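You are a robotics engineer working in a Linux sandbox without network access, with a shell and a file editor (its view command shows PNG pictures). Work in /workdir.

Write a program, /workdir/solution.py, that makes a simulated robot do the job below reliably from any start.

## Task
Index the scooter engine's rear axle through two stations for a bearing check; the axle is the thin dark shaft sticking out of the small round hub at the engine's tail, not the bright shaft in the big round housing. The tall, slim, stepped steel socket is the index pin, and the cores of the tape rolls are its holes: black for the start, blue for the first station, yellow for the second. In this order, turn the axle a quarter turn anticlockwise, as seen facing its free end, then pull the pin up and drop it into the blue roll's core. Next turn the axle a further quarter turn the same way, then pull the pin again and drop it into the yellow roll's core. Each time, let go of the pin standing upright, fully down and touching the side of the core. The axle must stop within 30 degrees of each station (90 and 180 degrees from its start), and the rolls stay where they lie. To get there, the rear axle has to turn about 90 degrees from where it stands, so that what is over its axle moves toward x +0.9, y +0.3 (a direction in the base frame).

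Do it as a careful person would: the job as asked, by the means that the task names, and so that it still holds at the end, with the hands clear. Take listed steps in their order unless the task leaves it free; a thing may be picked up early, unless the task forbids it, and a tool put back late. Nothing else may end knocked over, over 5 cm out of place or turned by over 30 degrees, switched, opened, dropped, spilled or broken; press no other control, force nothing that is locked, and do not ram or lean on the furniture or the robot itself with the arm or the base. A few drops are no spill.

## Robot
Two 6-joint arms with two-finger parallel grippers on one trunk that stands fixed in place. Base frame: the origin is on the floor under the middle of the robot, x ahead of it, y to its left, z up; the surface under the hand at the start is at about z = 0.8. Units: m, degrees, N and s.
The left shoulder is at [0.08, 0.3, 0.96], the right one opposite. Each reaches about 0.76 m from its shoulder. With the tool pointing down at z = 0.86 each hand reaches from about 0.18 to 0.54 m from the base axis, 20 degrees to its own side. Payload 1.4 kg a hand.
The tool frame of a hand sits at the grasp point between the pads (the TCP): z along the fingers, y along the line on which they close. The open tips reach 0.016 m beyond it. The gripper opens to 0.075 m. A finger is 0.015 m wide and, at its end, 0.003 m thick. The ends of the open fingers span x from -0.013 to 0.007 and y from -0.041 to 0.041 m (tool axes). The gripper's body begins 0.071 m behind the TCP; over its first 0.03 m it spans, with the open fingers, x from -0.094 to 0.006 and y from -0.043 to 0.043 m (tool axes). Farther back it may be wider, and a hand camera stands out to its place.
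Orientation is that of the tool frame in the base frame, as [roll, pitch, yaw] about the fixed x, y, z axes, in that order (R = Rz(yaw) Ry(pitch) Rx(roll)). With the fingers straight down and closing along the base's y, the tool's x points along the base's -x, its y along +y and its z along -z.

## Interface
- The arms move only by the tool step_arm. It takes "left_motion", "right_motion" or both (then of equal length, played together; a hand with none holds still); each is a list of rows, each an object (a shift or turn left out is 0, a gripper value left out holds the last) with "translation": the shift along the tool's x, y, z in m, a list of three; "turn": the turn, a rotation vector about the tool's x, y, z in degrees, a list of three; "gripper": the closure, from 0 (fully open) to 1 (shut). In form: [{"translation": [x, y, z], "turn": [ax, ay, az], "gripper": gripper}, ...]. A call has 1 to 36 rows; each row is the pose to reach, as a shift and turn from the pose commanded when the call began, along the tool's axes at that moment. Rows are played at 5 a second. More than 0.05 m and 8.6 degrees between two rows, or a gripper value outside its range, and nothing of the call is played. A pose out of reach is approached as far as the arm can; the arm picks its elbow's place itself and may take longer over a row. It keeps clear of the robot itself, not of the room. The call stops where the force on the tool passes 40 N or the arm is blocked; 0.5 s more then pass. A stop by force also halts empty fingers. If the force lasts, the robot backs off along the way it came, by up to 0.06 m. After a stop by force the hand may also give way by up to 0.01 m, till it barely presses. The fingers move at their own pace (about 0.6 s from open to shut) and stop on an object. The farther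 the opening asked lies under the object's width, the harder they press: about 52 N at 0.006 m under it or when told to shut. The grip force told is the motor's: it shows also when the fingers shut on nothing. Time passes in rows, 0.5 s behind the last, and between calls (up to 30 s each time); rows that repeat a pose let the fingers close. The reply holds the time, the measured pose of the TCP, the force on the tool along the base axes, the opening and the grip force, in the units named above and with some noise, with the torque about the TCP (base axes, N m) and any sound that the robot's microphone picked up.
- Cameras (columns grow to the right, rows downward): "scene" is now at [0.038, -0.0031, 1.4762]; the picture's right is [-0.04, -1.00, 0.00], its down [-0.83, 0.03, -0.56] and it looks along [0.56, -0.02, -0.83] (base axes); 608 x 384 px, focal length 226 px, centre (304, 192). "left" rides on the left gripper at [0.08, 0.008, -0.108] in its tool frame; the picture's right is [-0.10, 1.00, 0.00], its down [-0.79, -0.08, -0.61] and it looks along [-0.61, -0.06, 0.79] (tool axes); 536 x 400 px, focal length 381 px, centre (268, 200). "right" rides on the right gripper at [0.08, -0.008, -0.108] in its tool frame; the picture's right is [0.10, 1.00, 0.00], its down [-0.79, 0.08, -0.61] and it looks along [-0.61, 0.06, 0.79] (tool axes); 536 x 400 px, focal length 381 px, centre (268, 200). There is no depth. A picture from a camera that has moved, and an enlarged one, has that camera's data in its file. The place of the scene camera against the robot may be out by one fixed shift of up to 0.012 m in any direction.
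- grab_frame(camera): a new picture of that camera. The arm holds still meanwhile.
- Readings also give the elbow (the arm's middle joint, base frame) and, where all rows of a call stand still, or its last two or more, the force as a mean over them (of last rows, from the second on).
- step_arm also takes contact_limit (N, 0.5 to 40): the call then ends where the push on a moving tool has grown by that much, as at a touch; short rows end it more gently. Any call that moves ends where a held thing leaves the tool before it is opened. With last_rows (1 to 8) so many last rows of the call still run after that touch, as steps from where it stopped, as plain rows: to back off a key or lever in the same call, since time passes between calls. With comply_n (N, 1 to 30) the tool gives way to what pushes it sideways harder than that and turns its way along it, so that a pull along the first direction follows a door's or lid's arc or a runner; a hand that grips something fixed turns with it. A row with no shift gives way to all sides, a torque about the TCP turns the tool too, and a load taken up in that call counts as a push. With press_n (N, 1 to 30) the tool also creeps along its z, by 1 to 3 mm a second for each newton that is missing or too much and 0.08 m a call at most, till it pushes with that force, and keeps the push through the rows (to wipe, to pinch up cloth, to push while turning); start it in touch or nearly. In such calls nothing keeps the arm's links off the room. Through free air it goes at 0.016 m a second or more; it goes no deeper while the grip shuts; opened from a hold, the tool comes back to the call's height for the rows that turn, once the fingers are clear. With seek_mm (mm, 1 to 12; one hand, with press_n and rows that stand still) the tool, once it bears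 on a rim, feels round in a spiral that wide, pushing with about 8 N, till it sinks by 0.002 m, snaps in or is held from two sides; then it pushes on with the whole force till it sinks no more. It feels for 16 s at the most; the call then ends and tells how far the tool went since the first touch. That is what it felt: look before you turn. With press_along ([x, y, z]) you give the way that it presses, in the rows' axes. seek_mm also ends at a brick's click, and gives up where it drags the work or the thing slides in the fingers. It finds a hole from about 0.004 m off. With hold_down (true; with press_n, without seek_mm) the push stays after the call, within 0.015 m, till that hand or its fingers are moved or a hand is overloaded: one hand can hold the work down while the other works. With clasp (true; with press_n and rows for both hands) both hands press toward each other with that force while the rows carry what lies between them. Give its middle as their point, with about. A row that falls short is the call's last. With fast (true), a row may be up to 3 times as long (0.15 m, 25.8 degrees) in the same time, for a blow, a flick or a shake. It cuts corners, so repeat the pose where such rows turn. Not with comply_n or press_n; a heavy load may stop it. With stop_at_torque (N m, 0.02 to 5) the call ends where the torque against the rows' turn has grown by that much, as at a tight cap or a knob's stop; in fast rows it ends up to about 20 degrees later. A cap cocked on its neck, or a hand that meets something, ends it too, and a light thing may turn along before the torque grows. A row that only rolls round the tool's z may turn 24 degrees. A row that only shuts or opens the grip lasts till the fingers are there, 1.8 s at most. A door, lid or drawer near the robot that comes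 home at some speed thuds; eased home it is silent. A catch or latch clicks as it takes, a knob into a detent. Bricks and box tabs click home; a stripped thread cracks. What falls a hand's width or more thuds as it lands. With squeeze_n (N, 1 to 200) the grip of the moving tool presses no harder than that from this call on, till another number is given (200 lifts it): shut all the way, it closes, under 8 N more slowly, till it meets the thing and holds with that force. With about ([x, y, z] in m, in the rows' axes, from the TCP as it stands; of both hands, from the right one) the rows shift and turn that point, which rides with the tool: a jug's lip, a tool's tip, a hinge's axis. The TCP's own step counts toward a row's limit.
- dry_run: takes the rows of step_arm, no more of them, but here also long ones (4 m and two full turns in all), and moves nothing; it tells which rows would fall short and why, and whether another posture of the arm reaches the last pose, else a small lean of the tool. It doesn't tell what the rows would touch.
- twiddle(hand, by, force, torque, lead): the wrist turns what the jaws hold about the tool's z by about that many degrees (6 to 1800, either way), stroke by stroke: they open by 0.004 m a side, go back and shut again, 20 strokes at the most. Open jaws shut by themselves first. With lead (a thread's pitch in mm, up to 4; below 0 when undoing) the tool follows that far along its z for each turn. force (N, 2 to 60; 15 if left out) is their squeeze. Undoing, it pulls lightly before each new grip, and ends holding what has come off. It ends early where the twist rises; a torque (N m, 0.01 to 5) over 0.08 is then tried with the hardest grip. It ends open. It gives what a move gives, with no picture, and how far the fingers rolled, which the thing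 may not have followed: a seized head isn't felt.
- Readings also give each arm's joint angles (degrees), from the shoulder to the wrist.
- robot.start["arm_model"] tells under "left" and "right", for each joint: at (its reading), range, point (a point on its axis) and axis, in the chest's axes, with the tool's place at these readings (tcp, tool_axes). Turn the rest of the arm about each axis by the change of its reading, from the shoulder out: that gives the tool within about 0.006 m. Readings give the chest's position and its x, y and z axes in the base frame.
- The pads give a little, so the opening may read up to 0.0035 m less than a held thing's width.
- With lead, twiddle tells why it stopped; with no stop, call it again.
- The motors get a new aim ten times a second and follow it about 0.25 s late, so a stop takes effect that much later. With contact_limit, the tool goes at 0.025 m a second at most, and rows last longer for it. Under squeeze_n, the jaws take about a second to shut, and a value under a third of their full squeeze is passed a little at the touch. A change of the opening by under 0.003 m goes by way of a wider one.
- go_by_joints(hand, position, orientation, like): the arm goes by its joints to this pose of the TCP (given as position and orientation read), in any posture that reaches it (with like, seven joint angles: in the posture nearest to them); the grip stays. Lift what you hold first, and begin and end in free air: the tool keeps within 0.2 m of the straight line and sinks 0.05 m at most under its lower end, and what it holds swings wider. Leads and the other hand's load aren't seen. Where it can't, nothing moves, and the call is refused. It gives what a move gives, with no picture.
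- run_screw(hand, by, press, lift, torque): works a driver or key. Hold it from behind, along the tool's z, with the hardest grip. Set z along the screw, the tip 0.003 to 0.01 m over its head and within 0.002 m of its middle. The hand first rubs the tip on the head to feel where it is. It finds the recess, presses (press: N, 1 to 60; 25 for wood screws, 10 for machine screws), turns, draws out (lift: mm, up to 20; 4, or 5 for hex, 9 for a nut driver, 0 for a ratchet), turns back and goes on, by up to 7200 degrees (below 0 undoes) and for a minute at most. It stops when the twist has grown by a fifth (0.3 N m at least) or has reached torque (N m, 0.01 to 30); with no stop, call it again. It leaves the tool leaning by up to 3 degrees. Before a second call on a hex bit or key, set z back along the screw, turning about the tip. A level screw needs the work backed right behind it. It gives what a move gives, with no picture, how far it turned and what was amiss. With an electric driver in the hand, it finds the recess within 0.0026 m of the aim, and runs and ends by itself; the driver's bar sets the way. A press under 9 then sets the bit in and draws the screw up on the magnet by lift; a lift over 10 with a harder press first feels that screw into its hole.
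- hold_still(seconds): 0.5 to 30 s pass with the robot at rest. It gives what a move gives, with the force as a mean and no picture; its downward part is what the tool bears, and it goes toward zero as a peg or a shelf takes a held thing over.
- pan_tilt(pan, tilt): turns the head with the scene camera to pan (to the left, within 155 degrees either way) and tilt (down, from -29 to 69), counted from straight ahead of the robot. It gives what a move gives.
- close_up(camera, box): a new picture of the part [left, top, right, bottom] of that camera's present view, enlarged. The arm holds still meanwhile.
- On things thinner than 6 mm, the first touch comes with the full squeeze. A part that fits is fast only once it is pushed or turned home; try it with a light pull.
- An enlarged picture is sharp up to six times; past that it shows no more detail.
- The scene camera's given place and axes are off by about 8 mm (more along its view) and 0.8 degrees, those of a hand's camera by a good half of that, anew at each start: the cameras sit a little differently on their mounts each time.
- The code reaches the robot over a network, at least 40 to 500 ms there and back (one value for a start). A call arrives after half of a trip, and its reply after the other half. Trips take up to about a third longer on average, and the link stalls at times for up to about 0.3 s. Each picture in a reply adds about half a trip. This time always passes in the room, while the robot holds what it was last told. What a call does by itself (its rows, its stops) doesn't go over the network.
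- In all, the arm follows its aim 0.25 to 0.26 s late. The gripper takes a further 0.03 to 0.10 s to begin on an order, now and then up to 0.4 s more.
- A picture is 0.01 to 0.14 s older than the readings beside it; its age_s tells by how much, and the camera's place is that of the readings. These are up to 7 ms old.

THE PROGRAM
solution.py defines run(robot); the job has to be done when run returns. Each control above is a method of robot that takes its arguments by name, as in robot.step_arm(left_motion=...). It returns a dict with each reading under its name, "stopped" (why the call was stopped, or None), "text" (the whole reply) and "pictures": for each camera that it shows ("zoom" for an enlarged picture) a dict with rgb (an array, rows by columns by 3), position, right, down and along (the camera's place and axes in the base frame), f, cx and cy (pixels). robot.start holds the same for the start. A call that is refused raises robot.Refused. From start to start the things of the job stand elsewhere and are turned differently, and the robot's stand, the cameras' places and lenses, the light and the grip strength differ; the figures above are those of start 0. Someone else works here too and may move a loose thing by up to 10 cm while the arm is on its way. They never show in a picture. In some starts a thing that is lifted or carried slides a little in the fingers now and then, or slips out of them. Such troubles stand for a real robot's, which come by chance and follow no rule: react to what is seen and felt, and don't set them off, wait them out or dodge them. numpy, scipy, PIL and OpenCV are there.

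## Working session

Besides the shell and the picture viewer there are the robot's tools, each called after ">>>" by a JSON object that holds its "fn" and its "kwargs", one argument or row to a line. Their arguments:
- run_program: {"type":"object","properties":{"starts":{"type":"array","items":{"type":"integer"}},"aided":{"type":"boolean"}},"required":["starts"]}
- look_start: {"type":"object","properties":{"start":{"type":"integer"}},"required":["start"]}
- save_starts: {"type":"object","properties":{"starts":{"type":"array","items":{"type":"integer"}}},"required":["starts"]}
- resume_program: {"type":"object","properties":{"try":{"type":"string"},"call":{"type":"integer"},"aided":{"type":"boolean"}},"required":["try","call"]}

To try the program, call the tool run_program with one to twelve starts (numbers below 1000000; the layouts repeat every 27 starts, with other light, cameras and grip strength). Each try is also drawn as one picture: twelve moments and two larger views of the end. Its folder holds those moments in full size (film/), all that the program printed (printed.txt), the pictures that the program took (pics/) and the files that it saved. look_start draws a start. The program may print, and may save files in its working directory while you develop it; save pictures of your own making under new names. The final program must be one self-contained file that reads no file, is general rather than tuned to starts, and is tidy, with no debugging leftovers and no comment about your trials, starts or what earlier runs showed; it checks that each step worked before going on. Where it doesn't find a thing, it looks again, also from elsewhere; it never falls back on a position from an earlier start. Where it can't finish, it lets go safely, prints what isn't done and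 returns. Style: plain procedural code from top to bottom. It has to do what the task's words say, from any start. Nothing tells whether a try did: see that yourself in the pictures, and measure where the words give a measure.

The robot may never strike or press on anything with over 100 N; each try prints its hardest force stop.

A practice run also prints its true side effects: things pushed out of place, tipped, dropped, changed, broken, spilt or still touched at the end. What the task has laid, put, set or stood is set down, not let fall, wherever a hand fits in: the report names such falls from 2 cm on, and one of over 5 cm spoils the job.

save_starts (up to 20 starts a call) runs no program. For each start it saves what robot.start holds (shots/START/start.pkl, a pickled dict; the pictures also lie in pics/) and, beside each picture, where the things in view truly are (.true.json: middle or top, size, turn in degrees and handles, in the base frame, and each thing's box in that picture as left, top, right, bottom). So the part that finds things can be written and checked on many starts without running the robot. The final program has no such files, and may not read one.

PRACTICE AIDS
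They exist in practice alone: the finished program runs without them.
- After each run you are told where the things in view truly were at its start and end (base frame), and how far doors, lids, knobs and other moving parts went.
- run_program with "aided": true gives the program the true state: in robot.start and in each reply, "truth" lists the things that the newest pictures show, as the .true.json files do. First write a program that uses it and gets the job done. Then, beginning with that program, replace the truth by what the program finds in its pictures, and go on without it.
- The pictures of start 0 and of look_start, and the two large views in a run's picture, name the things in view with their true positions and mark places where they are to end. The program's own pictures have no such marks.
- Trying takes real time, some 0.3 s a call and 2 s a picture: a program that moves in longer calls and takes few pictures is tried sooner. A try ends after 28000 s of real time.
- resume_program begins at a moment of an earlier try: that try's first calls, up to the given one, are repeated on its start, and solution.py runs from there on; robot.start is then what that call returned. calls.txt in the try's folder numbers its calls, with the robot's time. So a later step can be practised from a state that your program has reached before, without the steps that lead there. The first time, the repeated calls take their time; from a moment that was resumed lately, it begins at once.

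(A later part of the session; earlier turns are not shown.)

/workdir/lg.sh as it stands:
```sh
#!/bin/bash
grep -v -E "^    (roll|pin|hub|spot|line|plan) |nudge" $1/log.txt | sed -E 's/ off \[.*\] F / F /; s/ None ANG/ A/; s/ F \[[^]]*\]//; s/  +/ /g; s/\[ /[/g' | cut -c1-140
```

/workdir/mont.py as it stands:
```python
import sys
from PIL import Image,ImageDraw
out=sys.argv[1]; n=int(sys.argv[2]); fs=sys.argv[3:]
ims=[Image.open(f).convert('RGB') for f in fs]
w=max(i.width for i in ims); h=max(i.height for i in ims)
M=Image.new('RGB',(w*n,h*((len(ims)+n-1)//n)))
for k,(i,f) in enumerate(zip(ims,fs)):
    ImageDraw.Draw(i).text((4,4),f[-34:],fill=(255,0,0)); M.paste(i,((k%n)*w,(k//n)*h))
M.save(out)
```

>>> {"fn": "run_program", "kwargs": {
  "starts": [100,101,102,103,104,105,106,107,108,109,110,111],
  "aided": true
}}

```text
start 100: the simulator could not run this start; take another

start 101: the program ran to its end; ended at 289 s after 255 calls; force stops 0; side effects: none; picture: runs/023_start101/film.png
truly, at the start (base frame, m): rear axle middle [0.708, -0.087, 0.909], turned to 0.0 degrees (shut 0.0, open 360.0); deep socket middle [0.4, 0.25, 0.84], turned -90.0 degrees; insulating tape middle [0.303, 0.118, 0.809], turned -55.0 degrees; insulating tape middle [0.423, -0.002, 0.809], turned 50.0 degrees; lighter flint wheel middle [0.276, -0.437, 0.865], turned to -0.0 degrees (shut 0.0, open 360.0); lighter gas key middle [0.271, -0.439, 0.859], slid to -0.0 (shut 0.0, open 0.003); lighter middle [0.279, -0.437, 0.834], turned -165.0 degrees; clear box lid middle [0.331, -0.603, 0.854], turned to 69.0 degrees (shut 0.0, open 170.0); insulating tape middle [0.4, 0.25, 0.809], turned -90.0 degrees; engine spark plug middle [0.354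, -0.296, 1.173], turned to 0.0 degrees (shut 0.0, open 360.0); ratchet middle [0.388, -0.522, 0.811], turned 129.0 degrees; centre stand middle [0.362, -0.256, 0.905], turned to -0.0 degrees (shut 85.0, open 0.0); clear plastic box middle [0.313, -0.62, 0.811], turned 132.0 degrees; crankcase bolt middle [0.406, -0.233, 1.082], turned -161.0 degrees; ratchet socket middle [0.447, -0.565, 0.811], turned to 0.0 degrees (shut 0.0, open 360.0); impact driver middle [0.391, -0.75, 0.928], turned 103.0 degrees
truly, at the end (base frame, m): rear axle middle [0.708, -0.087, 0.909], turned to 184.2 degrees (shut 0.0, open 360.0); deep socket middle [0.428, 0.001, 0.84], turned -124.0 degrees; insulating tape middle [0.304, 0.12, 0.809], turned -55.0 degrees; insulating tape middle [0.424, -0.002, 0.809], turned 51.0 degrees; lighter flint wheel middle [0.276, -0.437, 0.865], turned to -0.0 degrees (shut 0.0, open 360.0); lighter gas key middle [0.271, -0.439, 0.859], slid to -0.0 (shut 0.0, open 0.003); lighter middle [0.279, -0.437, 0.834], turned -165.0 degrees; centre stand middle [0.362, -0.256, 0.905], turned to -0.0 degrees (shut 85.0, open 0.0); engine spark plug middle [0.354, -0.296, 1.173], turned to 0.0 degrees (shut 0.0, open 360.0); crankcase bolt middle [0.406, -0.233, 1.082], turned -161.0 degrees; insulating tape middle [0.4, 0.25, 0.809], turned -90.0 degrees; clear box lid middle [0.331, -0.603, 0.854], turned to 69.0 degrees (shut 0.0, open 170.0); ratchet middle [0.388, -0.522, 0.811], turned 129.0 degrees; crankcase bolt middle [0.452, -0.207, 1.145], turned -161.0 degrees; crankshaft middle [0.464, -0.178, 1.063], turned to 0.0 degrees (shut 0.0, open 360.0); clear plastic box middle [0.313, -0.62, 0.811], turned 132.0 degrees
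truly, parts that move: rear axle turns from 0 (shut) to 360 (open) degrees: 0 at the start, 0 to 184.2 on the way, 184.2 at the end; lighter flint wheel turns from 0 (shut) to 360 (open) degrees: -0 at the start, -0 to -0 on the way, -0 at the end; lighter gas key slides from 0 (shut) to 3 (open) mm: -0 at the start, -0 to -0 on the way, -0 at the end; clear box lid turns from 0 (shut) to 170 (open) degrees: 69 at the start, 69 to 69 on the way, 69 at the end; engine spark plug turns from 0 (shut) to 360 (open) degrees: 0 at the start, 0 to 0 on the way, 0 at the end; centre stand turns from 85 (shut) to 0 (open) degrees: -0 at the start, -0 to -0 on the way, -0 at the end; ratchet socket turns from 0 (shut) to 360 (open) degrees: 0 at the start, 0 to 0 on the way, 0 at the end; crankshaft turns from 0 (shut) to 360 (open) degrees: 0 at the start, 0 to 0 on the way, 0 at the end

start 102: the program ran to its end; ended at 282 s after 206 calls; force stops 0; side effects: none; picture: runs/023_start102/film.png
truly, at the start (base frame, m): rear axle middle [0.708, -0.087, 0.909], turned to 0.0 degrees (shut 0.0, open 360.0); deep socket middle [0.4, 0.25, 0.84], turned -90.0 degrees; insulating tape middle [0.415, 0.073, 0.809], turned 166.0 degrees; insulating tape middle [0.288, 0.068, 0.809], turned -49.0 degrees; lighter flint wheel middle [0.276, -0.437, 0.865], turned to -0.0 degrees (shut 0.0, open 360.0); lighter gas key middle [0.271, -0.439, 0.859], slid to -0.0 (shut 0.0, open 0.003); lighter middle [0.279, -0.437, 0.834], turned -165.0 degrees; insulating tape middle [0.4, 0.25, 0.809], turned -90.0 degrees; clear box lid middle [0.331, -0.603, 0.854], turned to 69.0 degrees (shut 0.0, open 170.0); centre stand middle [0.362, -0.256, 0.905],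 turned to -0.0 degrees (shut 85.0, open 0.0); ratchet middle [0.388, -0.522, 0.811], turned 129.0 degrees; crankcase bolt middle [0.406, -0.233, 1.082], turned -161.0 degrees; clear plastic box middle [0.313, -0.62, 0.811], turned 132.0 degrees; ratchet socket middle [0.447, -0.565, 0.811], turned to 0.0 degrees (shut 0.0, open 360.0); crankcase bolt middle [0.452, -0.207, 1.145], turned -161.0 degrees; grease brush middle [0.58, 0.34, 0.808], turned 2.0 degrees
truly, at the end (base frame, m): rear axle middle [0.708, -0.087, 0.909], turned to 178.9 degrees (shut 0.0, open 360.0); deep socket middle [0.293, 0.071, 0.84], turned -129.0 degrees; insulating tape middle [0.415, 0.074, 0.809], turned 166.0 degrees; insulating tape middle [0.289, 0.068, 0.809], turned -49.0 degrees; lighter flint wheel middle [0.276, -0.437, 0.865], turned to -0.0 degrees (shut 0.0, open 360.0); lighter gas key middle [0.271, -0.439, 0.859], slid to -0.0 (shut 0.0, open 0.003); lighter middle [0.279, -0.437, 0.834], turned -165.0 degrees; centre stand middle [0.362, -0.256, 0.905], turned to -0.0 degrees (shut 85.0, open 0.0); engine spark plug middle [0.354, -0.296, 1.173], turned to 0.0 degrees (shut 0.0, open 360.0); insulating tape middle [0.399, 0.25, 0.809], turned -90.0 degrees; clear box lid middle [0.331, -0.603, 0.854], turned to 69.0 degrees (shut 0.0, open 170.0); ratchet middle [0.388, -0.522, 0.811], turned 129.0 degrees; crankshaft middle [0.464, -0.178, 1.063], turned to 0.0 degrees (shut 0.0, open 360.0); clear plastic box middle [0.313, -0.62, 0.811], turned 132.0 degrees; long string of old sealant middle [0.454, -0.253, 0.802]; short string of old sealant middle [0.461, -0.248, 0.802]
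truly, parts that move: rear axle turns from 0 (shut) to 360 (open) degrees: 0 at the start, 0 to 178.9 on the way, 178.9 at the end; lighter flint wheel turns from 0 (shut) to 360 (open) degrees: -0 at the start, -0 to -0 on the way, -0 at the end; lighter gas key slides from 0 (shut) to 3 (open) mm: -0 at the start, -0 to -0 on the way, -0 at the end; clear box lid turns from 0 (shut) to 170 (open) degrees: 69 at the start, 69 to 69 on the way, 69 at the end; centre stand turns from 85 (shut) to 0 (open) degrees: -0 at the start, -0 to -0 on the way, -0 at the end; ratchet socket turns from 0 (shut) to 360 (open) degrees: 0 at the start, 0 to 0 on the way, 0 at the end; crankshaft turns from 0 (shut) to 360 (open) degrees: 0 at the start, 0 to 0 on the way, 0 at the end; engine spark plug turns from 0 (shut) to 360 (open) degrees: 0 at the start, 0 to 0 on the way, 0 at the end

start 103: the program ran to its end; ended at 315 s after 243 calls; force stops 0; side effects: none; picture: runs/023_start103/film.png
truly, at the start (base frame, m): rear axle middle [0.708, -0.237, 0.909], turned to 0.0 degrees (shut 0.0, open 360.0); deep socket middle [0.4, 0.1, 0.84], turned -90.0 degrees; insulating tape middle [0.308, -0.119, 0.809], turned -90.0 degrees; insulating tape middle [0.399, -0.148, 0.809], turned -7.0 degrees; grey hose middle [0.534, -0.158, 0.844]; centre stand middle [0.362, -0.406, 0.905], turned to -0.0 degrees (shut 85.0, open 0.0); gearbox cover middle [0.547, 0.389, 0.807], turned -86.0 degrees; short string of old sealant middle [0.461, -0.398, 0.802]; long string of old sealant middle [0.454, -0.403, 0.802]; insulating tape middle [0.4, 0.1, 0.809], turned -90.0 degrees; grease brush middle [0.58, 0.19, 0.808], turned 2.0 degrees; water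 pump pliers middle [0.581, -0.384, 0.809], turned -90.0 degrees; piston middle [0.62, 0.24, 0.823], turned -70.0 degrees; pliers handle middle [0.578, -0.368, 0.81], turned to -0.0 degrees (shut -3.0, open 28.0); battery pack latch middle [0.545, 0.5, 0.831], turned to -0.0 degrees (shut 0.0, open 14.0); carburettor float bowl middle [0.65, 0.32, 0.813], turned -78.0 degrees
truly, at the end (base frame, m): rear axle middle [0.708, -0.237, 0.909], turned to 177.6 degrees (shut 0.0, open 360.0); deep socket middle [0.398, -0.141, 0.84], turned -133.0 degrees; insulating tape middle [0.306, -0.12, 0.809], turned -91.0 degrees; insulating tape middle [0.399, -0.146, 0.809], turned -7.0 degrees; centre stand middle [0.362, -0.406, 0.905], turned to -0.0 degrees (shut 85.0, open 0.0); crankcase bolt middle [0.406, -0.383, 1.082], turned -161.0 degrees; engine spark plug middle [0.354, -0.446, 1.173], turned to 0.0 degrees (shut 0.0, open 360.0); lighter flint wheel middle [0.276, -0.587, 0.865], turned to -0.0 degrees (shut 0.0, open 360.0); lighter gas key middle [0.271, -0.589, 0.859], slid to -0.0 (shut 0.0, open 0.003); crankshaft middle [0.464, -0.328, 1.063], turned to 0.0 degrees (shut 0.0, open 360.0); crankcase bolt middle [0.452, -0.357, 1.145], turned -161.0 degrees; lighter middle [0.279, -0.587, 0.834], turned -165.0 degrees; crankcase bolt middle [0.505, -0.341, 1.102], turned -161.0 degrees; crankcase bolt middle [0.489, -0.346, 1.154], turned -161.0 degrees; long string of old sealant middle [0.454, -0.403, 0.802]; crankcase bolt middle [0.485, -0.382, 1.182], turned -161.0 degrees
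truly, parts that move: rear axle turns from 0 (shut) to 360 (open) degrees: 0 at the start, 0 to 177.6 on the way, 177.6 at the end; centre stand turns from 85 (shut) to 0 (open) degrees: -0 at the start, -0 to -0 on the way, -0 at the end; pliers handle turns from -3 (shut) to 28 (open) degrees: -0 at the start, -0 to -0 on the way, -0 at the end; battery pack latch turns from 0 (shut) to 14 (open) degrees: -0 at the start, -0 to -0 on the way, -0 at the end; engine spark plug turns from 0 (shut) to 360 (open) degrees: 0 at the start, 0 to 0 on the way, 0 at the end; crankshaft turns from 0 (shut) to 360 (open) degrees: 0 at the start, 0 to 0 on the way, 0 at the end; lighter flint wheel turns from 0 (shut) to 360 (open) degrees: -0 at the start, -0 to -0 on the way, -0 at the end; lighter gas key slides from 0 (shut) to 3 (open) mm: -0 at the start, -0 to -0 on the way, -0 at the end

start 104: the program ran to its end; ended at 277 s after 219 calls; force stops 0; side effects: none; picture: runs/023_start104/film.png
truly, at the start (base frame, m): rear axle middle [0.708, -0.187, 0.909], turned to 0.0 degrees (shut 0.0, open 360.0); deep socket middle [0.4, 0.15, 0.84], turned -90.0 degrees; insulating tape middle [0.365, 0.033, 0.809], turned -157.0 degrees; insulating tape middle [0.311, -0.1, 0.809], turned 114.0 degrees; centre stand middle [0.362, -0.356, 0.905], turned to -0.0 degrees (shut 85.0, open 0.0); short string of old sealant middle [0.461, -0.348, 0.802]; long string of old sealant middle [0.454, -0.353, 0.802]; insulating tape middle [0.4, 0.15, 0.809], turned -90.0 degrees; grey hose middle [0.534, -0.108, 0.844]; grease brush middle [0.58, 0.24, 0.808], turned 2.0 degrees; water pump pliers middle [0.581, -0.334, 0.809], turned -90.0 degrees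; gearbox cover middle [0.547, 0.439, 0.807], turned -86.0 degrees; pliers handle middle [0.578, -0.318, 0.81], turned to -0.0 degrees (shut -3.0, open 28.0); piston middle [0.62, 0.29, 0.823], turned -70.0 degrees; scooter engine middle [0.581, -0.376, 1.034], turned -161.0 degrees; carburettor float bowl middle [0.65, 0.37, 0.813], turned -78.0 degrees
truly, at the end (base frame, m): rear axle middle [0.708, -0.187, 0.909], turned to 185.8 degrees (shut 0.0, open 360.0); deep socket middle [0.316, -0.096, 0.84], turned -124.0 degrees; insulating tape middle [0.364, 0.038, 0.809], turned -155.0 degrees; insulating tape middle [0.312, -0.098, 0.809], turned 114.0 degrees; centre stand middle [0.362, -0.356, 0.905], turned to -0.0 degrees (shut 85.0, open 0.0); engine spark plug middle [0.354, -0.396, 1.173], turned to 0.0 degrees (shut 0.0, open 360.0); lighter gas key middle [0.271, -0.539, 0.859], slid to -0.0 (shut 0.0, open 0.003); lighter middle [0.279, -0.537, 0.834], turned -165.0 degrees; crankshaft middle [0.464, -0.278, 1.063], turned to -0.1 degrees (shut 0.0, open 360.0); crankcase bolt middle [0.452, -0.307, 1.145], turned -161.0 degrees; long string of old sealant middle [0.454, -0.353, 0.802]; crankcase bolt middle [0.485, -0.332, 1.182], turned -161.0 degrees; short string of old sealant middle [0.461, -0.348, 0.802]; insulating tape middle [0.396, 0.151, 0.809], turned -90.0 degrees; ratchet middle [0.388, -0.622, 0.811], turned 129.0 degrees; scooter engine middle [0.581, -0.376, 1.034], turned -161.0 degrees
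truly, parts that move: rear axle turns from 0 (shut) to 360 (open) degrees: 0 at the start, -0.1 to 185.8 on the way, 185.8 at the end; centre stand turns from 85 (shut) to 0 (open) degrees: -0 at the start, -0 to -0 on the way, -0 at the end; pliers handle turns from -3 (shut) to 28 (open) degrees: -0 at the start, -0 to -0 on the way, -0 at the end; engine spark plug turns from 0 (shut) to 360 (open) degrees: 0 at the start, 0 to 0 on the way, 0 at the end; clear box lid turns from 0 (shut) to 170 (open) degrees: 69 at the start, 69 to 69 on the way, 69 at the end; crankshaft turns from 0 (shut) to 360 (open) degrees: -0.1 at the start, -0.1 to -0.1 on the way, -0.1 at the end; lighter gas key slides from 0 (shut) to 3 (open) mm: -0 at the start, -0 to -0 on the way, -0 at the end

start 105: the program ran to its end; ended at 289 s after 229 calls; force stops 0; side effects: none; picture: runs/023_start105/film.png
truly, at the start (base frame, m): rear axle middle [0.708, -0.137, 0.909], turned to 0.0 degrees (shut 0.0, open 360.0); deep socket middle [0.4, 0.2, 0.84], turned -90.0 degrees; insulating tape middle [0.385, 0.083, 0.809], turned 95.0 degrees; insulating tape middle [0.387, -0.023, 0.809], turned 15.0 degrees; lighter flint wheel middle [0.276, -0.487, 0.865], turned to -0.0 degrees (shut 0.0, open 360.0); lighter gas key middle [0.271, -0.489, 0.859], slid to -0.0 (shut 0.0, open 0.003); lighter middle [0.279, -0.487, 0.834], turned -165.0 degrees; engine spark plug middle [0.354, -0.346, 1.173], turned to 0.0 degrees (shut 0.0, open 360.0); centre stand middle [0.362, -0.306, 0.905], turned to -0.0 degrees (shut 85.0, open 0.0); crankcase bolt middle [0.406, -0.283, 1.082], turned -161.0 degrees; insulating tape middle [0.4, 0.2, 0.809], turned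 -90.0 degrees; clear box lid middle [0.331, -0.653, 0.854], turned to 69.0 degrees (shut 0.0, open 170.0); ratchet middle [0.388, -0.572, 0.811], turned 129.0 degrees; crankcase bolt middle [0.452, -0.257, 1.145], turned -161.0 degrees; clear plastic box middle [0.313, -0.67, 0.811], turned 132.0 degrees; crankshaft middle [0.464, -0.228, 1.063], turned to 0.0 degrees (shut 0.0, open 360.0)
truly, at the end (base frame, m): rear axle middle [0.708, -0.137, 0.909], turned to 177.4 degrees (shut 0.0, open 360.0); deep socket middle [0.392, -0.023, 0.84], turned -121.0 degrees; insulating tape middle [0.382, 0.086, 0.809], turned 98.0 degrees; insulating tape middle [0.387, -0.024, 0.809], turned 18.0 degrees; lighter flint wheel middle [0.276, -0.487, 0.865], turned to -0.0 degrees (shut 0.0, open 360.0); lighter gas key middle [0.271, -0.489, 0.859], slid to -0.0 (shut 0.0, open 0.003); centre stand middle [0.362, -0.306, 0.905], turned to -0.0 degrees (shut 85.0, open 0.0); lighter middle [0.279, -0.487, 0.834], turned -165.0 degrees; engine spark plug middle [0.354, -0.346, 1.173], turned to 0.0 degrees (shut 0.0, open 360.0); crankcase bolt middle [0.406, -0.283, 1.082], turned -161.0 degrees; crankshaft middle [0.464, -0.228, 1.063], turned to 0.0 degrees (shut 0.0, open 360.0); crankcase bolt middle [0.452, -0.257, 1.145], turned -161.0 degrees; insulating tape middle [0.399, 0.2, 0.809], turned -90.0 degrees; long string of old sealant middle [0.454, -0.303, 0.802]; ratchet middle [0.388, -0.572, 0.811], turned 129.0 degrees; short string of old sealant middle [0.461, -0.298, 0.802]
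truly, parts that move: rear axle turns from 0 (shut) to 360 (open) degrees: 0 at the start, 0 to 177.5 on the way, 177.4 at the end; lighter flint wheel turns from 0 (shut) to 360 (open) degrees: -0 at the start, -0 to -0 on the way, -0 at the end; lighter gas key slides from 0 (shut) to 3 (open) mm: -0 at the start, -0 to -0 on the way, -0 at the end; engine spark plug turns from 0 (shut) to 360 (open) degrees: 0 at the start, 0 to 0 on the way, 0 at the end; centre stand turns from 85 (shut) to 0 (open) degrees: -0 at the start, -0 to -0 on the way, -0 at the end; clear box lid turns from 0 (shut) to 170 (open) degrees: 69 at the start, 69 to 69 on the way, 69 at the end; crankshaft turns from 0 (shut) to 360 (open) degrees: 0 at the start, 0 to 0 on the way, 0 at the end; pliers handle turns from -3 (shut) to 28 (open) degrees: -0 at the start, -0 to -0 on the way, -0 at the end

start 106: the program ran to its end; ended at 316 s after 213 calls; force stops 0; side effects: none; picture: runs/023_start106/film.png
truly, at the start (base frame, m): rear axle middle [0.758, -0.187, 0.909], turned to 0.0 degrees (shut 0.0, open 360.0); deep socket middle [0.45, 0.15, 0.84], turned -90.0 degrees; insulating tape middle [0.358, 0.145, 0.809], turned 63.0 degrees; insulating tape middle [0.345, -0.085, 0.809], turned -74.0 degrees; centre stand middle [0.412, -0.356, 0.905], turned to -0.0 degrees (shut 85.0, open 0.0); insulating tape middle [0.45, 0.15, 0.809], turned -90.0 degrees; long string of old sealant middle [0.504, -0.353, 0.802]; grey hose middle [0.584, -0.108, 0.844]; water pump pliers middle [0.631, -0.334, 0.809], turned -90.0 degrees; grease brush middle [0.63, 0.24, 0.808], turned 2.0 degrees; gearbox cover middle [0.597, 0.439, 0.807], turned -86.0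 degrees; pliers handle middle [0.628, -0.318, 0.81], turned to -0.0 degrees (shut -3.0, open 28.0); piston middle [0.67, 0.29, 0.823], turned -70.0 degrees; crankcase bolt middle [0.555, -0.291, 1.102], turned -161.0 degrees; crankcase bolt middle [0.502, -0.307, 1.145], turned -161.0 degrees; scooter engine middle [0.631, -0.376, 1.034], turned -161.0 degrees
truly, at the end (base frame, m): rear axle middle [0.758, -0.187, 0.909], turned to 174.0 degrees (shut 0.0, open 360.0); deep socket middle [0.348, -0.082, 0.84], turned -131.0 degrees; insulating tape middle [0.356, 0.147, 0.809], turned 65.0 degrees; insulating tape middle [0.344, -0.086, 0.809], turned -72.0 degrees; centre stand middle [0.412, -0.356, 0.905], turned to -0.0 degrees (shut 85.0, open 0.0); lighter flint wheel middle [0.326, -0.537, 0.865], turned to -0.0 degrees (shut 0.0, open 360.0); lighter gas key middle [0.321, -0.539, 0.859], slid to -0.0 (shut 0.0, open 0.003); engine spark plug middle [0.404, -0.396, 1.173], turned to 0.0 degrees (shut 0.0, open 360.0); lighter middle [0.329, -0.537, 0.834], turned -165.0 degrees; crankshaft middle [0.514, -0.278, 1.063], turned to 0.0 degrees (shut 0.0, open 360.0); crankcase bolt middle [0.502, -0.307, 1.145], turned -161.0 degrees; long string of old sealant middle [0.504, -0.353, 0.802]; short string of old sealant middle [0.511, -0.348, 0.802]; insulating tape middle [0.445, 0.152, 0.809], turned -89.0 degrees; crankcase bolt middle [0.535, -0.332, 1.182], turned -161.0 degrees; ratchet middle [0.438, -0.622, 0.811], turned 129.0 degrees
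truly, parts that move: rear axle turns from 0 (shut) to 360 (open) degrees: 0 at the start, 0 to 174 on the way, 174 at the end; centre stand turns from 85 (shut) to 0 (open) degrees: -0 at the start, -0 to -0 on the way, -0 at the end; pliers handle turns from -3 (shut) to 28 (open) degrees: -0 at the start, -0 to -0 on the way, -0 at the end; engine spark plug turns from 0 (shut) to 360 (open) degrees: 0 at the start, 0 to 0 on the way, 0 at the end; crankshaft turns from 0 (shut) to 360 (open) degrees: 0 at the start, 0 to 0 on the way, 0 at the end; clear box lid turns from 0 (shut) to 170 (open) degrees: 69 at the start, 69 to 69 on the way, 69 at the end; lighter flint wheel turns from 0 (shut) to 360 (open) degrees: -0 at the start, -0 to -0 on the way, -0 at the end; lighter gas key slides from 0 (shut) to 3 (open) mm: -0 at the start, -0 to -0 on the way, -0 at the end

start 107: the program ran to its end; ended at 277 s after 229 calls; force stops 0; side effects: none; picture: runs/023_start107/film.png
truly, at the start (base frame, m): rear axle middle [0.708, -0.137, 0.909], turned to 0.0 degrees (shut 0.0, open 360.0); deep socket middle [0.4, 0.2, 0.84], turned -90.0 degrees; insulating tape middle [0.359, 0.1, 0.809], turned 174.0 degrees; insulating tape middle [0.413, -0.021, 0.809], turned 169.0 degrees; lighter flint wheel middle [0.276, -0.487, 0.865], turned to -0.0 degrees (shut 0.0, open 360.0); lighter gas key middle [0.271, -0.489, 0.859], slid to -0.0 (shut 0.0, open 0.003); engine spark plug middle [0.354, -0.346, 1.173], turned to -0.0 degrees (shut 0.0, open 360.0); lighter middle [0.279, -0.487, 0.834], turned -165.0 degrees; centre stand middle [0.362, -0.306, 0.905], turned to -0.0 degrees (shut 85.0, open 0.0); insulating tape middle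 [0.4, 0.2, 0.809], turned -90.0 degrees; clear box lid middle [0.331, -0.653, 0.854], turned to 69.0 degrees (shut 0.0, open 170.0); ratchet middle [0.388, -0.572, 0.811], turned 129.0 degrees; crankcase bolt middle [0.452, -0.258, 1.145], turned -160.0 degrees; crankshaft middle [0.464, -0.228, 1.063], turned to 0.0 degrees (shut 0.0, open 360.0); clear plastic box middle [0.313, -0.67, 0.811], turned 132.0 degrees; crankcase bolt middle [0.485, -0.282, 1.182], turned -160.0 degrees
truly, at the end (base frame, m): rear axle middle [0.708, -0.136, 0.909], turned to 175.7 degrees (shut 0.0, open 360.0); deep socket middle [0.416, -0.018, 0.84], turned -119.0 degrees; insulating tape middle [0.357, 0.1, 0.809], turned 173.0 degrees; insulating tape middle [0.413, -0.022, 0.809], turned 169.0 degrees; centre stand middle [0.362, -0.306, 0.905], turned to -0.0 degrees (shut 85.0, open 0.0); lighter flint wheel middle [0.276, -0.487, 0.865], turned to -0.0 degrees (shut 0.0, open 360.0); lighter gas key middle [0.271, -0.489, 0.859], slid to -0.0 (shut 0.0, open 0.003); engine spark plug middle [0.355, -0.346, 1.173], turned to 0.0 degrees (shut 0.0, open 360.0); lighter middle [0.279, -0.487, 0.834], turned -165.0 degrees; crankshaft middle [0.464, -0.228, 1.063], turned to -0.0 degrees (shut 0.0, open 360.0); crankcase bolt middle [0.452, -0.257, 1.145], turned -160.0 degrees; insulating tape middle [0.397, 0.201, 0.809], turned -90.0 degrees; long string of old sealant middle [0.454, -0.303, 0.802]; short string of old sealant middle [0.461, -0.298, 0.802]; ratchet middle [0.388, -0.572, 0.811], turned 129.0 degrees; crankcase bolt middle [0.485, -0.282, 1.182], turned -160.0 degrees
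truly, parts that move: rear axle turns from 0 (shut) to 360 (open) degrees: 0 at the start, 0 to 175.7 on the way, 175.7 at the end; lighter flint wheel turns from 0 (shut) to 360 (open) degrees: -0 at the start, -0 to -0 on the way, -0 at the end; lighter gas key slides from 0 (shut) to 3 (open) mm: -0 at the start, -0 to -0 on the way, -0 at the end; engine spark plug turns from 0 (shut) to 360 (open) degrees: -0 at the start, -0 to -0 on the way, 0 at the end; centre stand turns from 85 (shut) to 0 (open) degrees: -0 at the start, -0 to -0 on the way, -0 at the end; clear box lid turns from 0 (shut) to 170 (open) degrees: 69 at the start, 69 to 69 on the way, 69 at the end; crankshaft turns from 0 (shut) to 360 (open) degrees: 0 at the start, 0 to 0 on the way, -0 at the end; ratchet reversing lever turns from -25 (shut) to 25 (open) degrees: 25 at the start, 25 to 25 on the way, 25 at the end

start 108: the program ran to its end; ended at 290 s after 219 calls; force stops 0; side effects: deep socket is still touched; picture: runs/023_start108/film.png
truly, at the start (base frame, m): rear axle middle [0.758, -0.287, 0.909], turned to 0.0 degrees (shut 0.0, open 360.0); deep socket middle [0.45, 0.05, 0.84], turned -90.0 degrees; insulating tape middle [0.345, -0.037, 0.809], turned -49.0 degrees; insulating tape middle [0.378, -0.164, 0.809], turned 148.0 degrees; centre stand middle [0.412, -0.456, 0.905], turned to -0.0 degrees (shut 85.0, open 0.0); long string of old sealant middle [0.504, -0.453, 0.802]; short string of old sealant middle [0.511, -0.448, 0.802]; grey hose middle [0.584, -0.208, 0.844]; gearbox cover middle [0.597, 0.339, 0.807], turned -86.0 degrees; water pump pliers middle [0.631, -0.434, 0.809], turned -90.0 degrees; insulating tape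 middle [0.45, 0.05, 0.809], turned -90.0 degrees; pliers handle middle [0.628, -0.418, 0.81], turned to -0.0 degrees (shut -3.0, open 28.0); grease brush middle [0.63, 0.14, 0.808], turned 2.0 degrees; crankcase bolt middle [0.502, -0.407, 1.145], turned -161.0 degrees; piston middle [0.67, 0.19, 0.823], turned -70.0 degrees; battery pack middle [0.65, 0.45, 0.822], turned -90.0 degrees
truly, at the end (base frame, m): rear axle middle [0.758, -0.287, 0.909], turned to 174.6 degrees (shut 0.0, open 360.0); deep socket middle [0.374, -0.166, 0.877], turned -127.0 degrees; insulating tape middle [0.342, -0.039, 0.809], turned -49.0 degrees; insulating tape middle [0.378, -0.164, 0.809], turned 148.0 degrees; grey hose middle [0.584, -0.208, 0.844]; insulating tape middle [0.448, 0.051, 0.809], turned -90.0 degrees; centre stand middle [0.412, -0.456, 0.905], turned to -0.0 degrees (shut 85.0, open 0.0); crankshaft middle [0.514, -0.378, 1.063], turned to 0.0 degrees (shut 0.0, open 360.0); crankcase bolt middle [0.456, -0.433, 1.082], turned -161.0 degrees; crankcase bolt middle [0.502, -0.407, 1.145], turned -161.0 degrees; scooter engine middle [0.631, -0.476, 1.034], turned -161.0 degrees; crankcase bolt middle [0.535, -0.432, 1.182], turned -161.0 degrees; grease brush middle [0.63, 0.14, 0.808], turned 2.0 degrees; engine spark plug middle [0.404, -0.496, 1.173], turned to 0.0 degrees (shut 0.0, open 360.0)
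truly, parts that move: rear axle turns from 0 (shut) to 360 (open) degrees: 0 at the start, 0 to 174.6 on the way, 174.6 at the end; centre stand turns from 85 (shut) to 0 (open) degrees: -0 at the start, -0 to -0 on the way, -0 at the end; pliers handle turns from -3 (shut) to 28 (open) degrees: -0 at the start, -0 to -0 on the way, -0 at the end; engine spark plug turns from 0 (shut) to 360 (open) degrees: 0 at the start, 0 to 0 on the way, 0 at the end; crankshaft turns from 0 (shut) to 360 (open) degrees: 0 at the start, 0 to 0 on the way, 0 at the end
TROUBLE the yellow roll is not where it was

start 109: the program ran to its end; ended at 274 s after 211 calls; force stops 0; side effects: none; picture: runs/023_start109/film.png
truly, at the start (base frame, m): rear axle middle [0.708, -0.087, 0.909], turned to 0.0 degrees (shut 0.0, open 360.0); deep socket middle [0.4, 0.25, 0.84], turned -90.0 degrees; insulating tape middle [0.344, 0.126, 0.809], turned -45.0 degrees; insulating tape middle [0.356, 0.014, 0.809], turned 30.0 degrees; lighter flint wheel middle [0.276, -0.437, 0.865], turned to -0.0 degrees (shut 0.0, open 360.0); lighter gas key middle [0.271, -0.439, 0.859], slid to -0.0 (shut 0.0, open 0.003); lighter middle [0.279, -0.437, 0.834], turned -165.0 degrees; clear box lid middle [0.331, -0.603, 0.854], turned to 69.0 degrees (shut 0.0, open 170.0); insulating tape middle [0.4, 0.25, 0.809], turned -90.0 degrees; engine spark plug middle [0.354, -0.296, 1.173], turned to 0.0 degrees (shut 0.0, open 360.0); centre stand middle [0.362, -0.256, 0.905], turned to -0.0 degrees (shut 85.0, open 0.0); ratchet middle [0.388, -0.522, 0.811], turned 129.0 degrees; clear plastic box middle [0.313, -0.62, 0.811], turned 132.0 degrees; ratchet socket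 middle [0.447, -0.565, 0.811], turned to 0.0 degrees (shut 0.0, open 360.0); impact driver middle [0.391, -0.75, 0.928], turned 103.0 degrees; grease brush middle [0.58, 0.34, 0.808], turned 2.0 degrees
truly, at the end (base frame, m): rear axle middle [0.708, -0.087, 0.909], turned to 176.0 degrees (shut 0.0, open 360.0); deep socket middle [0.36, 0.019, 0.84], turned -127.0 degrees; insulating tape middle [0.34, 0.129, 0.809], turned -46.0 degrees; insulating tape middle [0.357, 0.015, 0.809], turned 30.0 degrees; lighter flint wheel middle [0.276, -0.437, 0.865], turned to -0.0 degrees (shut 0.0, open 360.0); lighter gas key middle [0.271, -0.439, 0.859], slid to -0.0 (shut 0.0, open 0.003); lighter middle [0.279, -0.437, 0.834], turned -165.0 degrees; centre stand middle [0.362, -0.256, 0.905], turned to -0.0 degrees (shut 85.0, open 0.0); engine spark plug middle [0.354, -0.296, 1.173], turned to 0.0 degrees (shut 0.0, open 360.0); clear box lid middle [0.331, -0.603, 0.854], turned to 69.0 degrees (shut 0.0, open 170.0); insulating tape middle [0.398, 0.25, 0.809], turned -90.0 degrees; ratchet middle [0.388, -0.522, 0.811], turned 129.0 degrees; crankshaft middle [0.464, -0.178, 1.063], turned to 0.0 degrees (shut 0.0, open 360.0); clear plastic box middle [0.313, -0.62, 0.811], turned 132.0 degrees; long string of old sealant middle [0.454, -0.253, 0.802]; short string of old sealant middle [0.461, -0.248, 0.802]
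truly, parts that move: rear axle turns from 0 (shut) to 360 (open) degrees: 0 at the start, 0 to 176 on the way, 176 at the end; lighter flint wheel turns from 0 (shut) to 360 (open) degrees: -0 at the start, -0 to -0 on the way, -0 at the end; lighter gas key slides from 0 (shut) to 3 (open) mm: -0 at the start, -0 to -0 on the way, -0 at the end; clear box lid turns from 0 (shut) to 170 (open) degrees: 69 at the start, 69 to 69 on the way, 69 at the end; engine spark plug turns from 0 (shut) to 360 (open) degrees: 0 at the start, 0 to 0 on the way, 0 at the end; centre stand turns from 85 (shut) to 0 (open) degrees: -0 at the start, -0 to -0 on the way, -0 at the end; ratchet socket turns from 0 (shut) to 360 (open) degrees: 0 at the start, 0 to 0 on the way, 0 at the end; crankshaft turns from 0 (shut) to 360 (open) degrees: 0 at the start, 0 to 0 on the way, 0 at the end

start 110: the program ran to its end; ended at 291 s after 222 calls; force stops 0; side effects: none; picture: runs/023_start110/film.png
truly, at the start (base frame, m): rear axle middle [0.758, -0.187, 0.909], turned to 0.0 degrees (shut 0.0, open 360.0); deep socket middle [0.45, 0.15, 0.84], turned -90.0 degrees; insulating tape middle [0.378, 0.02, 0.809], turned -2.0 degrees; insulating tape middle [0.361, -0.092, 0.809], turned 110.0 degrees; centre stand middle [0.412, -0.356, 0.905], turned to -0.0 degrees (shut 85.0, open 0.0); insulating tape middle [0.45, 0.15, 0.809], turned -90.0 degrees; long string of old sealant middle [0.504, -0.353, 0.802]; short string of old sealant middle [0.511, -0.348, 0.802]; grey hose middle [0.584, -0.108, 0.844]; water pump pliers middle [0.631, -0.334, 0.809], turned -90.0 degrees; grease brush middle [0.63, 0.24, 0.808], turned 2.0 degrees; gearbox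 cover middle [0.597, 0.439, 0.807], turned -86.0 degrees; pliers handle middle [0.628, -0.318, 0.81], turned to -0.0 degrees (shut -3.0, open 28.0); piston middle [0.67, 0.29, 0.823], turned -70.0 degrees; crankcase bolt middle [0.502, -0.307, 1.145], turned -161.0 degrees; scooter engine middle [0.631, -0.376, 1.034], turned -161.0 degrees
truly, at the end (base frame, m): rear axle middle [0.758, -0.187, 0.909], turned to 176.7 degrees (shut 0.0, open 360.0); deep socket middle [0.366, -0.089, 0.84], turned -124.0 degrees; insulating tape middle [0.377, 0.021, 0.809], turned -1.0 degrees; insulating tape middle [0.362, -0.091, 0.809], turned 111.0 degrees; centre stand middle [0.412, -0.356, 0.905], turned to -0.0 degrees (shut 85.0, open 0.0); lighter flint wheel middle [0.326, -0.537, 0.865], turned to -0.0 degrees (shut 0.0, open 360.0); lighter gas key middle [0.321, -0.539, 0.859], slid to -0.0 (shut 0.0, open 0.003); engine spark plug middle [0.404, -0.396, 1.173], turned to 0.0 degrees (shut 0.0, open 360.0); crankcase bolt middle [0.456, -0.333, 1.082], turned -161.0 degrees; lighter middle [0.329, -0.537, 0.834], turned -165.0 degrees; crankshaft middle [0.514, -0.278, 1.063], turned to 0.0 degrees (shut 0.0, open 360.0); crankcase bolt middle [0.502, -0.307, 1.145], turned -161.0 degrees; crankcase bolt middle [0.535, -0.332, 1.182], turned -161.0 degrees; insulating tape middle [0.448, 0.151, 0.809], turned -90.0 degrees; ratchet middle [0.438, -0.622, 0.811], turned 129.0 degrees; clear box lid middle [0.381, -0.703, 0.854], turned to 69.0 degrees (shut 0.0, open 170.0)
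truly, parts that move: rear axle turns from 0 (shut) to 360 (open) degrees: 0 at the start, 0 to 176.7 on the way, 176.7 at the end; centre stand turns from 85 (shut) to 0 (open) degrees: -0 at the start, -0 to -0 on the way, -0 at the end; pliers handle turns from -3 (shut) to 28 (open) degrees: -0 at the start, -0 to -0 on the way, -0 at the end; engine spark plug turns from 0 (shut) to 360 (open) degrees: 0 at the start, 0 to 0 on the way, 0 at the end; crankshaft turns from 0 (shut) to 360 (open) degrees: 0 at the start, 0 to 0 on the way, 0 at the end; clear box lid turns from 0 (shut) to 170 (open) degrees: 69 at the start, 69 to 69 on the way, 69 at the end; lighter flint wheel turns from 0 (shut) to 360 (open) degrees: -0 at the start, -0 to -0 on the way, -0 at the end; lighter gas key slides from 0 (shut) to 3 (open) mm: -0 at the start, -0 to -0 on the way, -0 at the end

start 111: the program ran to its end; ended at 284 s after 211 calls; force stops 0; side effects: none; picture: runs/023_start111/film.png
truly, at the start (base frame, m): rear axle middle [0.758, -0.287, 0.909], turned to 0.0 degrees (shut 0.0, open 360.0); deep socket middle [0.45, 0.05, 0.84], turned -90.0 degrees; insulating tape middle [0.355, -0.097, 0.809], turned -97.0 degrees; insulating tape middle [0.347, -0.198, 0.809], turned -52.0 degrees; centre stand middle [0.412, -0.456, 0.905], turned to -0.0 degrees (shut 85.0, open 0.0); long string of old sealant middle [0.504, -0.453, 0.802]; short string of old sealant middle [0.511, -0.448, 0.802]; grey hose middle [0.584, -0.208, 0.844]; gearbox cover middle [0.597, 0.339, 0.807], turned -86.0 degrees; water pump pliers middle [0.631, -0.434, 0.809], turned -90.0 degrees; battery pack latch middle [0.595, 0.45, 0.831], turned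 to -0.0 degrees (shut 0.0, open 14.0); insulating tape middle [0.45, 0.05, 0.809], turned -90.0 degrees; pliers handle middle [0.628, -0.418, 0.81], turned to -0.0 degrees (shut -3.0, open 28.0); crankcase bolt middle [0.555, -0.391, 1.102], turned -161.0 degrees; grease brush middle [0.63, 0.14, 0.808], turned 2.0 degrees; piston middle [0.67, 0.19, 0.823], turned -70.0 degrees
truly, at the end (base frame, m): rear axle middle [0.758, -0.287, 0.909], turned to 181.4 degrees (shut 0.0, open 360.0); deep socket middle [0.346, -0.194, 0.84], turned -128.0 degrees; insulating tape middle [0.354, -0.098, 0.809], turned -97.0 degrees; insulating tape middle [0.347, -0.199, 0.809], turned -52.0 degrees; centre stand middle [0.412, -0.456, 0.905], turned to -0.0 degrees (shut 85.0, open 0.0); crankcase bolt middle [0.456, -0.433, 1.082], turned -161.0 degrees; engine spark plug middle [0.404, -0.496, 1.173], turned to 0.0 degrees (shut 0.0, open 360.0); crankshaft middle [0.514, -0.378, 1.063], turned to 0.0 degrees (shut 0.0, open 360.0); crankcase bolt middle [0.502, -0.407, 1.145], turned -161.0 degrees; lighter middle [0.329, -0.637, 0.834], turned -165.0 degrees; long string of old sealant middle [0.504, -0.453, 0.802]; crankcase bolt middle [0.535, -0.432, 1.182], turned -161.0 degrees; short string of old sealant middle [0.511, -0.448, 0.802]
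truly, parts that move: rear axle turns from 0 (shut) to 360 (open) degrees: 0 at the start, 0 to 181.4 on the way, 181.4 at the end; centre stand turns from 85 (shut) to 0 (open) degrees: -0 at the start, -0 to -0 on the way, -0 at the end; battery pack latch turns from 0 (shut) to 14 (open) degrees: -0 at the start, -0 to -0 on the way, -0 at the end; pliers handle turns from -3 (shut) to 28 (open) degrees: -0 at the start, -0 to -0 on the way, -0 at the end; engine spark plug turns from 0 (shut) to 360 (open) degrees: 0 at the start, 0 to 0 on the way, 0 at the end; crankshaft turns from 0 (shut) to 360 (open) degrees: 0 at the start, 0 to 0 on the way, 0 at the end
```

```bash
cd /workdir; tail -14 runs/023_start108/log.txt | cut -c1-200; ls runs/023_start108/pics | tail -14; for s in 101 102 103 104 105 106 107 109 110 111; do echo -n "$s: "; grep -E "^held" runs/023_start$s/log.txt | sed -E 's/.*hold \[ *([-0-9.]+) +([-0-9.]+) +([-0-9.]+) *\].*/\3/' | tr '\n' ' '; echo; done
```

```text
    roll blue 0.596 0.676 [345.5 -45.8 815.1] [1.2 2.6] tape [-0.7  -0.34  0.3 ] blue
    pin lifted_outline 0.146 0.462 [343.5 -45.3 800.4] [1.6 2.9]
held     t 280.5 FOOT [-0.5  2.   4.3] lean [ 0.45 -0.07] rim 2.0 hold [26.8  0.  82. ] [-19.4   0. ]
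        nudge [ 0.03 -1.89 -5.25  6.69  0.1   0.07] lead [ 0.3  -0.59 -1.13  0.34  0.35  0.41] left [-0.21 -0.38  0.27 -0.34 -0.14 -0.07] [ 1.  -0.6  1.3]
    roll blue 0.387 0.434 [345.3 -47.7 815.3] [1.1 2.8] tape [-0.34 -0.1   0.49] blue
    pin lifted_outline 0.421 0.544 [343.7 -44.  833.1] [1.5 3. ]
held     t 282.6 FOOT [ 0.5  3.4 36.9] lean [ 0.39 -0.07] rim 3.5 hold [26.8  0.  81.7] [-19.4  -0. ]
carried  t 286.3 None ANG 174.6 off [3.4 1.8 3.4] [-0.3  0.9 -0.2] F [3.9, 1.9, -0.1] gap 0.0206 52.1 [0.363, -0.167, 0.881] 2 [[0.342, -0.039], [0.378, -0.164], [0.448, 0.051]]
    roll yellow 0.462 0.522 [ 378.1 -172.   813.5] [-1.3  0.4] tape [ 0.23  0.22 -0.3 ] yellow
        nudge [-1.22  0.17  1.53 -4.07 -1.47 -0.56] lead [-0.19  0.35 -0.22 -0.14 -0.13  0.02] left [-0.17 -0.17  0.7  -0.87 -0.51 -0.32] [-0.   0.2 -1.9]
    roll yellow 0.294 0.368 [ 378.8 -171.6  811.5] [-1.8  1.9] tape [ 0.17  0.21 -0.19] yellow
    roll yellow 0.299 0.39 [ 379.  -171.5  811. ] [-2.4  1.7] tape [ 0.16  0.21 -0.2 ] yellow
TROUBLE the yellow roll is not where it was
trouble  t 287.8 None ANG 174.6 off [ 0.5  0.4 -3. ] [ 0.5  0.3 -0. ] F [-0.8, 1.0, 1.5] gap 0.0206 52.2 [0.374, -0.166, 0.878] 4 [[0.342, -0.039], [0.378, -0.164], [0.448, 0.051]]
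242_zoom.json
242_zoom.png
244_right.json
244_right.png
246_zoom.json
246_zoom.png
247_zoom.json
247_zoom.png
248_left.json
248_left.png
249_right.json
249_right.png
250_scene.json
250_scene.png
101: 53.1 53.1 53.2 53. 53.6 53.5 53.3 53.5 50.2 50.1 50.2 49.9 50.6 50.4 50.1 50.8 50.2 50.7 50.5 
102: 49. 49.3 49.3 49.6 49.2 49.1 49. 49.2 51.5 51.5 51.4 51.5 52.6 51.7 51.8 51.9 51.7 
103: 47.6 47.9 49. 48.2 47.8 48.2 47.8 47.9 51.1 51.3 51.6 50.8 50. 50.8 50.9 50.6 50.8 50.7 
104: 51.7 51.1 51.2 51.2 50.9 51. 51.3 50.9 51.2 50.7 53.5 67.5 67.4 67.4 67.7 
105: 49.6 49.6 49.7 49.8 50.2 50. 49.5 49.7 50.2 50.1 50.5 50.3 50.6 50. 49.9 50.5 
106: 49.8 50.3 50.3 50. 49.7 49.5 49.8 50.4 52.7 52.2 52.4 52.2 52.2 52.1 52. 52. 52. 52.3 51.9 52.1 
107: 49. 49.8 50.2 49.7 49.1 49.4 49.4 49.8 51.8 51.6 51.6 51.6 51.5 51.4 51.6 51.7 
109: 49. 51.7 52.6 51.8 52.1 51.6 52.1 51.9 49.9 48.7 49.2 49.7 49.5 49.3 49.7 49.5 
110: 49.8 49.7 50.2 50.4 50.3 50.1 50.1 50.5 50.5 50.5 50.2 50.8 50.5 50.4 50.2 50.5 
111: 49.8 50.1 50. 50.1 49.8 50. 49.5 49.8 49.9 52.5 52.2 52.3 52.8 52.2 52.3 
```

```bash
cd /workdir && python mont.py my/a.png 3 runs/023_start108/pics/242_zoom.png runs/023_start108/pics/244_right.png runs/023_start108/pics/246_zoom.png runs/023_start108/pics/247_zoom.png runs/023_start108/pics/249_right.png runs/023_start108/pics/250_scene.png; ./lg.sh runs/023_start108 | tail -32; ./lg.sh runs/023_start104 | tail -22
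```

```text
stands t 142.3 FOOT [0.1 4.1 0. ] lean [0. -0.] rim 4.1
stands t 144.2 FOOT [0.7 4.1 0. ] lean [0. 0.] rim 4.2
 play 0.9 gap 63.6 clear 3.3 tip 10.2
pushed t 150.6 A 91.4 gap 0.0749 0.0 [0.346, -0.035, 0.84] 0 [[0.343, -0.039], [0.378, -0.164], [0.448, 0.051]]
stands t 150.6 FOOT [0.4 5. -0. ] lean [-0. -0.] rim 5.0
closed t 184.9 A 91.4 gap 0.0166 52.1 [0.346, -0.035, 0.84] 0 [[0.343, -0.039], [0.378, -0.164]]
turned t 188.5 A 118.8 gap 0.0163 51.9 [0.346, -0.035, 0.84] 0 [[0.343, -0.039], [0.378, -0.164]]
open t 191.3 A 118.8 gap 0.0749 0.1 [0.346, -0.035, 0.84] 0 [[0.343, -0.039], [0.378, -0.164]]
 stroke 29.576 1.864 0.309 0.313 118.756
closed t 200.3 A 118.8 gap 0.0166 52.3 [0.346, -0.035, 0.84] 0 [[0.343, -0.039], [0.378, -0.164]]
turned t 204.1 A 143.4 gap 0.0161 51.9 [0.346, -0.035, 0.84] 0 [[0.343, -0.039], [0.378, -0.164]]
open t 206.7 A 143.4 gap 0.0749 0.1 [0.346, -0.035, 0.84] 0 [[0.343, -0.039], [0.378, -0.164]]
 stroke 30.765 6.525 0.319 0.318 142.996
closed t 222.5 A 143.4 gap 0.0156 51.8 [0.346, -0.035, 0.84] 0 [[0.343, -0.039], [0.378, -0.164]]
turned t 225.5 A 161.7 gap 0.0156 51.8 [0.346, -0.035, 0.84] 0 [[0.343, -0.039], [0.378, -0.164]]
open t 228.3 A 161.7 gap 0.0746 0.1 [0.346, -0.035, 0.84] 0 [[0.343, -0.039], [0.378, -0.164]]
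 stroke 17.69 -0.878 0.316 0.288 161.564
closed t 243.2 A 161.6 gap 0.0166 52.3 [0.346, -0.035, 0.84] 0 [[0.343, -0.039], [0.378, -0.164]]
turned t 246.2 A 174.5 gap 0.0161 52.0 [0.346, -0.035, 0.84] 0 [[0.343, -0.039], [0.378, -0.164]]
open t 248.9 A 174.6 gap 0.0749 0.1 [0.346, -0.035, 0.84] 0 [[0.343, -0.039], [0.378, -0.164]]
 stroke 17.571 4.853 0.329 0.299 174.282
 move right 20 61.855 51.806
hover t 268.3 A 174.6 gap 0.0749 0.2 [0.346, -0.035, 0.84] 0 [[0.343, -0.039], [0.378, -0.164], [0.448, 0.051]]
stands t 270.6 FOOT [5.3 0.3 -0. ] lean [-0. 0.] rim 5.3
stands t 273.1 FOOT [5.7 0.3 0. ] lean [0. -0.] rim 5.7
stands t 274.6 FOOT [5.6 0.3 0. ] lean [-0. 0.] rim 5.6
closed t 277.8 A 174.6 gap 0.023 52.1 [0.346, -0.035, 0.84] 0 [[0.343, -0.039], [0.378, -0.164], [0.448, 0.051]]
held t 280.5 FOOT [-0.5 2. 4.3] lean [0.45 -0.07] rim 2.0 hold [26.8 0. 82. ] [-19.4 0. ]
held t 282.6 FOOT [0.5 3.4 36.9] lean [0.39 -0.07] rim 3.5 hold [26.8 0. 81.7] [-19.4 -0. ]
carried t 286.3 A 174.6 gap 0.0206 52.1 [0.363, -0.167, 0.881] 2 [[0.342, -0.039], [0.378, -0.164], [0.448, 0.051]]
TROUBLE the yellow roll is not where it was
trouble t 287.8 A 174.6 gap 0.0206 52.2 [0.374, -0.166, 0.878] 4 [[0.342, -0.039], [0.378, -0.164], [0.448, 0.051]]
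 move left 20 69.177 55.767
hover t 229.9 A 185.8 gap 0.075 0.1 [0.368, 0.037, 0.84] 0 [[0.365, 0.033], [0.311, -0.1], [0.396, 0.151]]
stands t 231.9 FOOT [-0.1 5.6 0. ] lean [-0. -0.] rim 5.6
stands t 234.0 FOOT [0.2 5.4 0. ] lean [-0. 0.] rim 5.4
stands t 235.5 FOOT [0.1 5.4 0. ] lean [-0. -0.] rim 5.4
closed t 238.9 A 185.8 gap 0.0233 60.4 [0.369, 0.038, 0.84] 0 [[0.366, 0.034], [0.311, -0.1], [0.396, 0.151]]
held t 241.4 FOOT [6.1 -0.6 38.3] lean [-0.62 0.13] rim 5.9 hold [14.5 0. 50.7] [-19.6 -0. ]
carried t 244.9 A 185.8 gap 0.0232 60.4 [0.305, -0.08, 0.866] 3 [[0.364, 0.038], [0.311, -0.1], [0.396, 0.151]]
held t 246.6 FOOT [2.5 0.5 33.3] lean [-1.03 1.07] rim 2.3 hold [15.5 0. 53.5] [-19.6 -0. ]
held t 247.9 FOOT [-0.3 -0.1 9.8] lean [0.55 -0.41] rim 0.3 hold [20.5 0. 67.5] [-19.6 -0. ]
held t 249.2 FOOT [2.7 -1.2 5.3] lean [-0.81 0.15] rim 2.7 hold [20.4 0. 67.4] [-19.6 -0. ]
held t 250.6 FOOT [-1.4 4. 1.7] lean [0.29 -0.48] rim 4.0 hold [20.4 0. 67.4] [-19.6 -0. ]
held t 251.8 FOOT [-1. 3.8 0. ] lean [0.02 -0.51] rim 3.8 hold [20.5 0. 67.7] [-19.6 0. ]
down t 251.8 A 185.8 gap 0.0232 59.5 [0.316, -0.094, 0.84] 2 [[0.364, 0.038], [0.313, -0.098], [0.396, 0.151]]
open t 256.6 A 185.8 gap 0.0747 0.0 [0.317, -0.095, 0.84] 0 [[0.364, 0.038], [0.313, -0.098], [0.396, 0.151]]
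stands t 256.6 FOOT [0.3 5.1 -0. ] lean [-0. 0.] rim 5.1
stands t 259.4 FOOT [0.7 5. 0. ] lean [-0. -0.] rim 5.0
stands t 260.9 FOOT [0.8 4.6 -0. ] lean [0. -0.] rim 4.7
 play 0.4 gap 66.2 clear 2.5 tip 8.9
pushed t 268.3 A 185.8 gap 0.075 0.1 [0.316, -0.096, 0.84] 0 [[0.364, 0.038], [0.312, -0.098], [0.396, 0.151]]
stands t 268.3 FOOT [1.4 5. -0. ] lean [0. 0.] rim 5.2
end t 276.4 A 185.8 gap 0.075 0.1 [0.316, -0.096, 0.84] 0 [[0.364, 0.038], [0.312, -0.098], [0.396, 0.151]]
```

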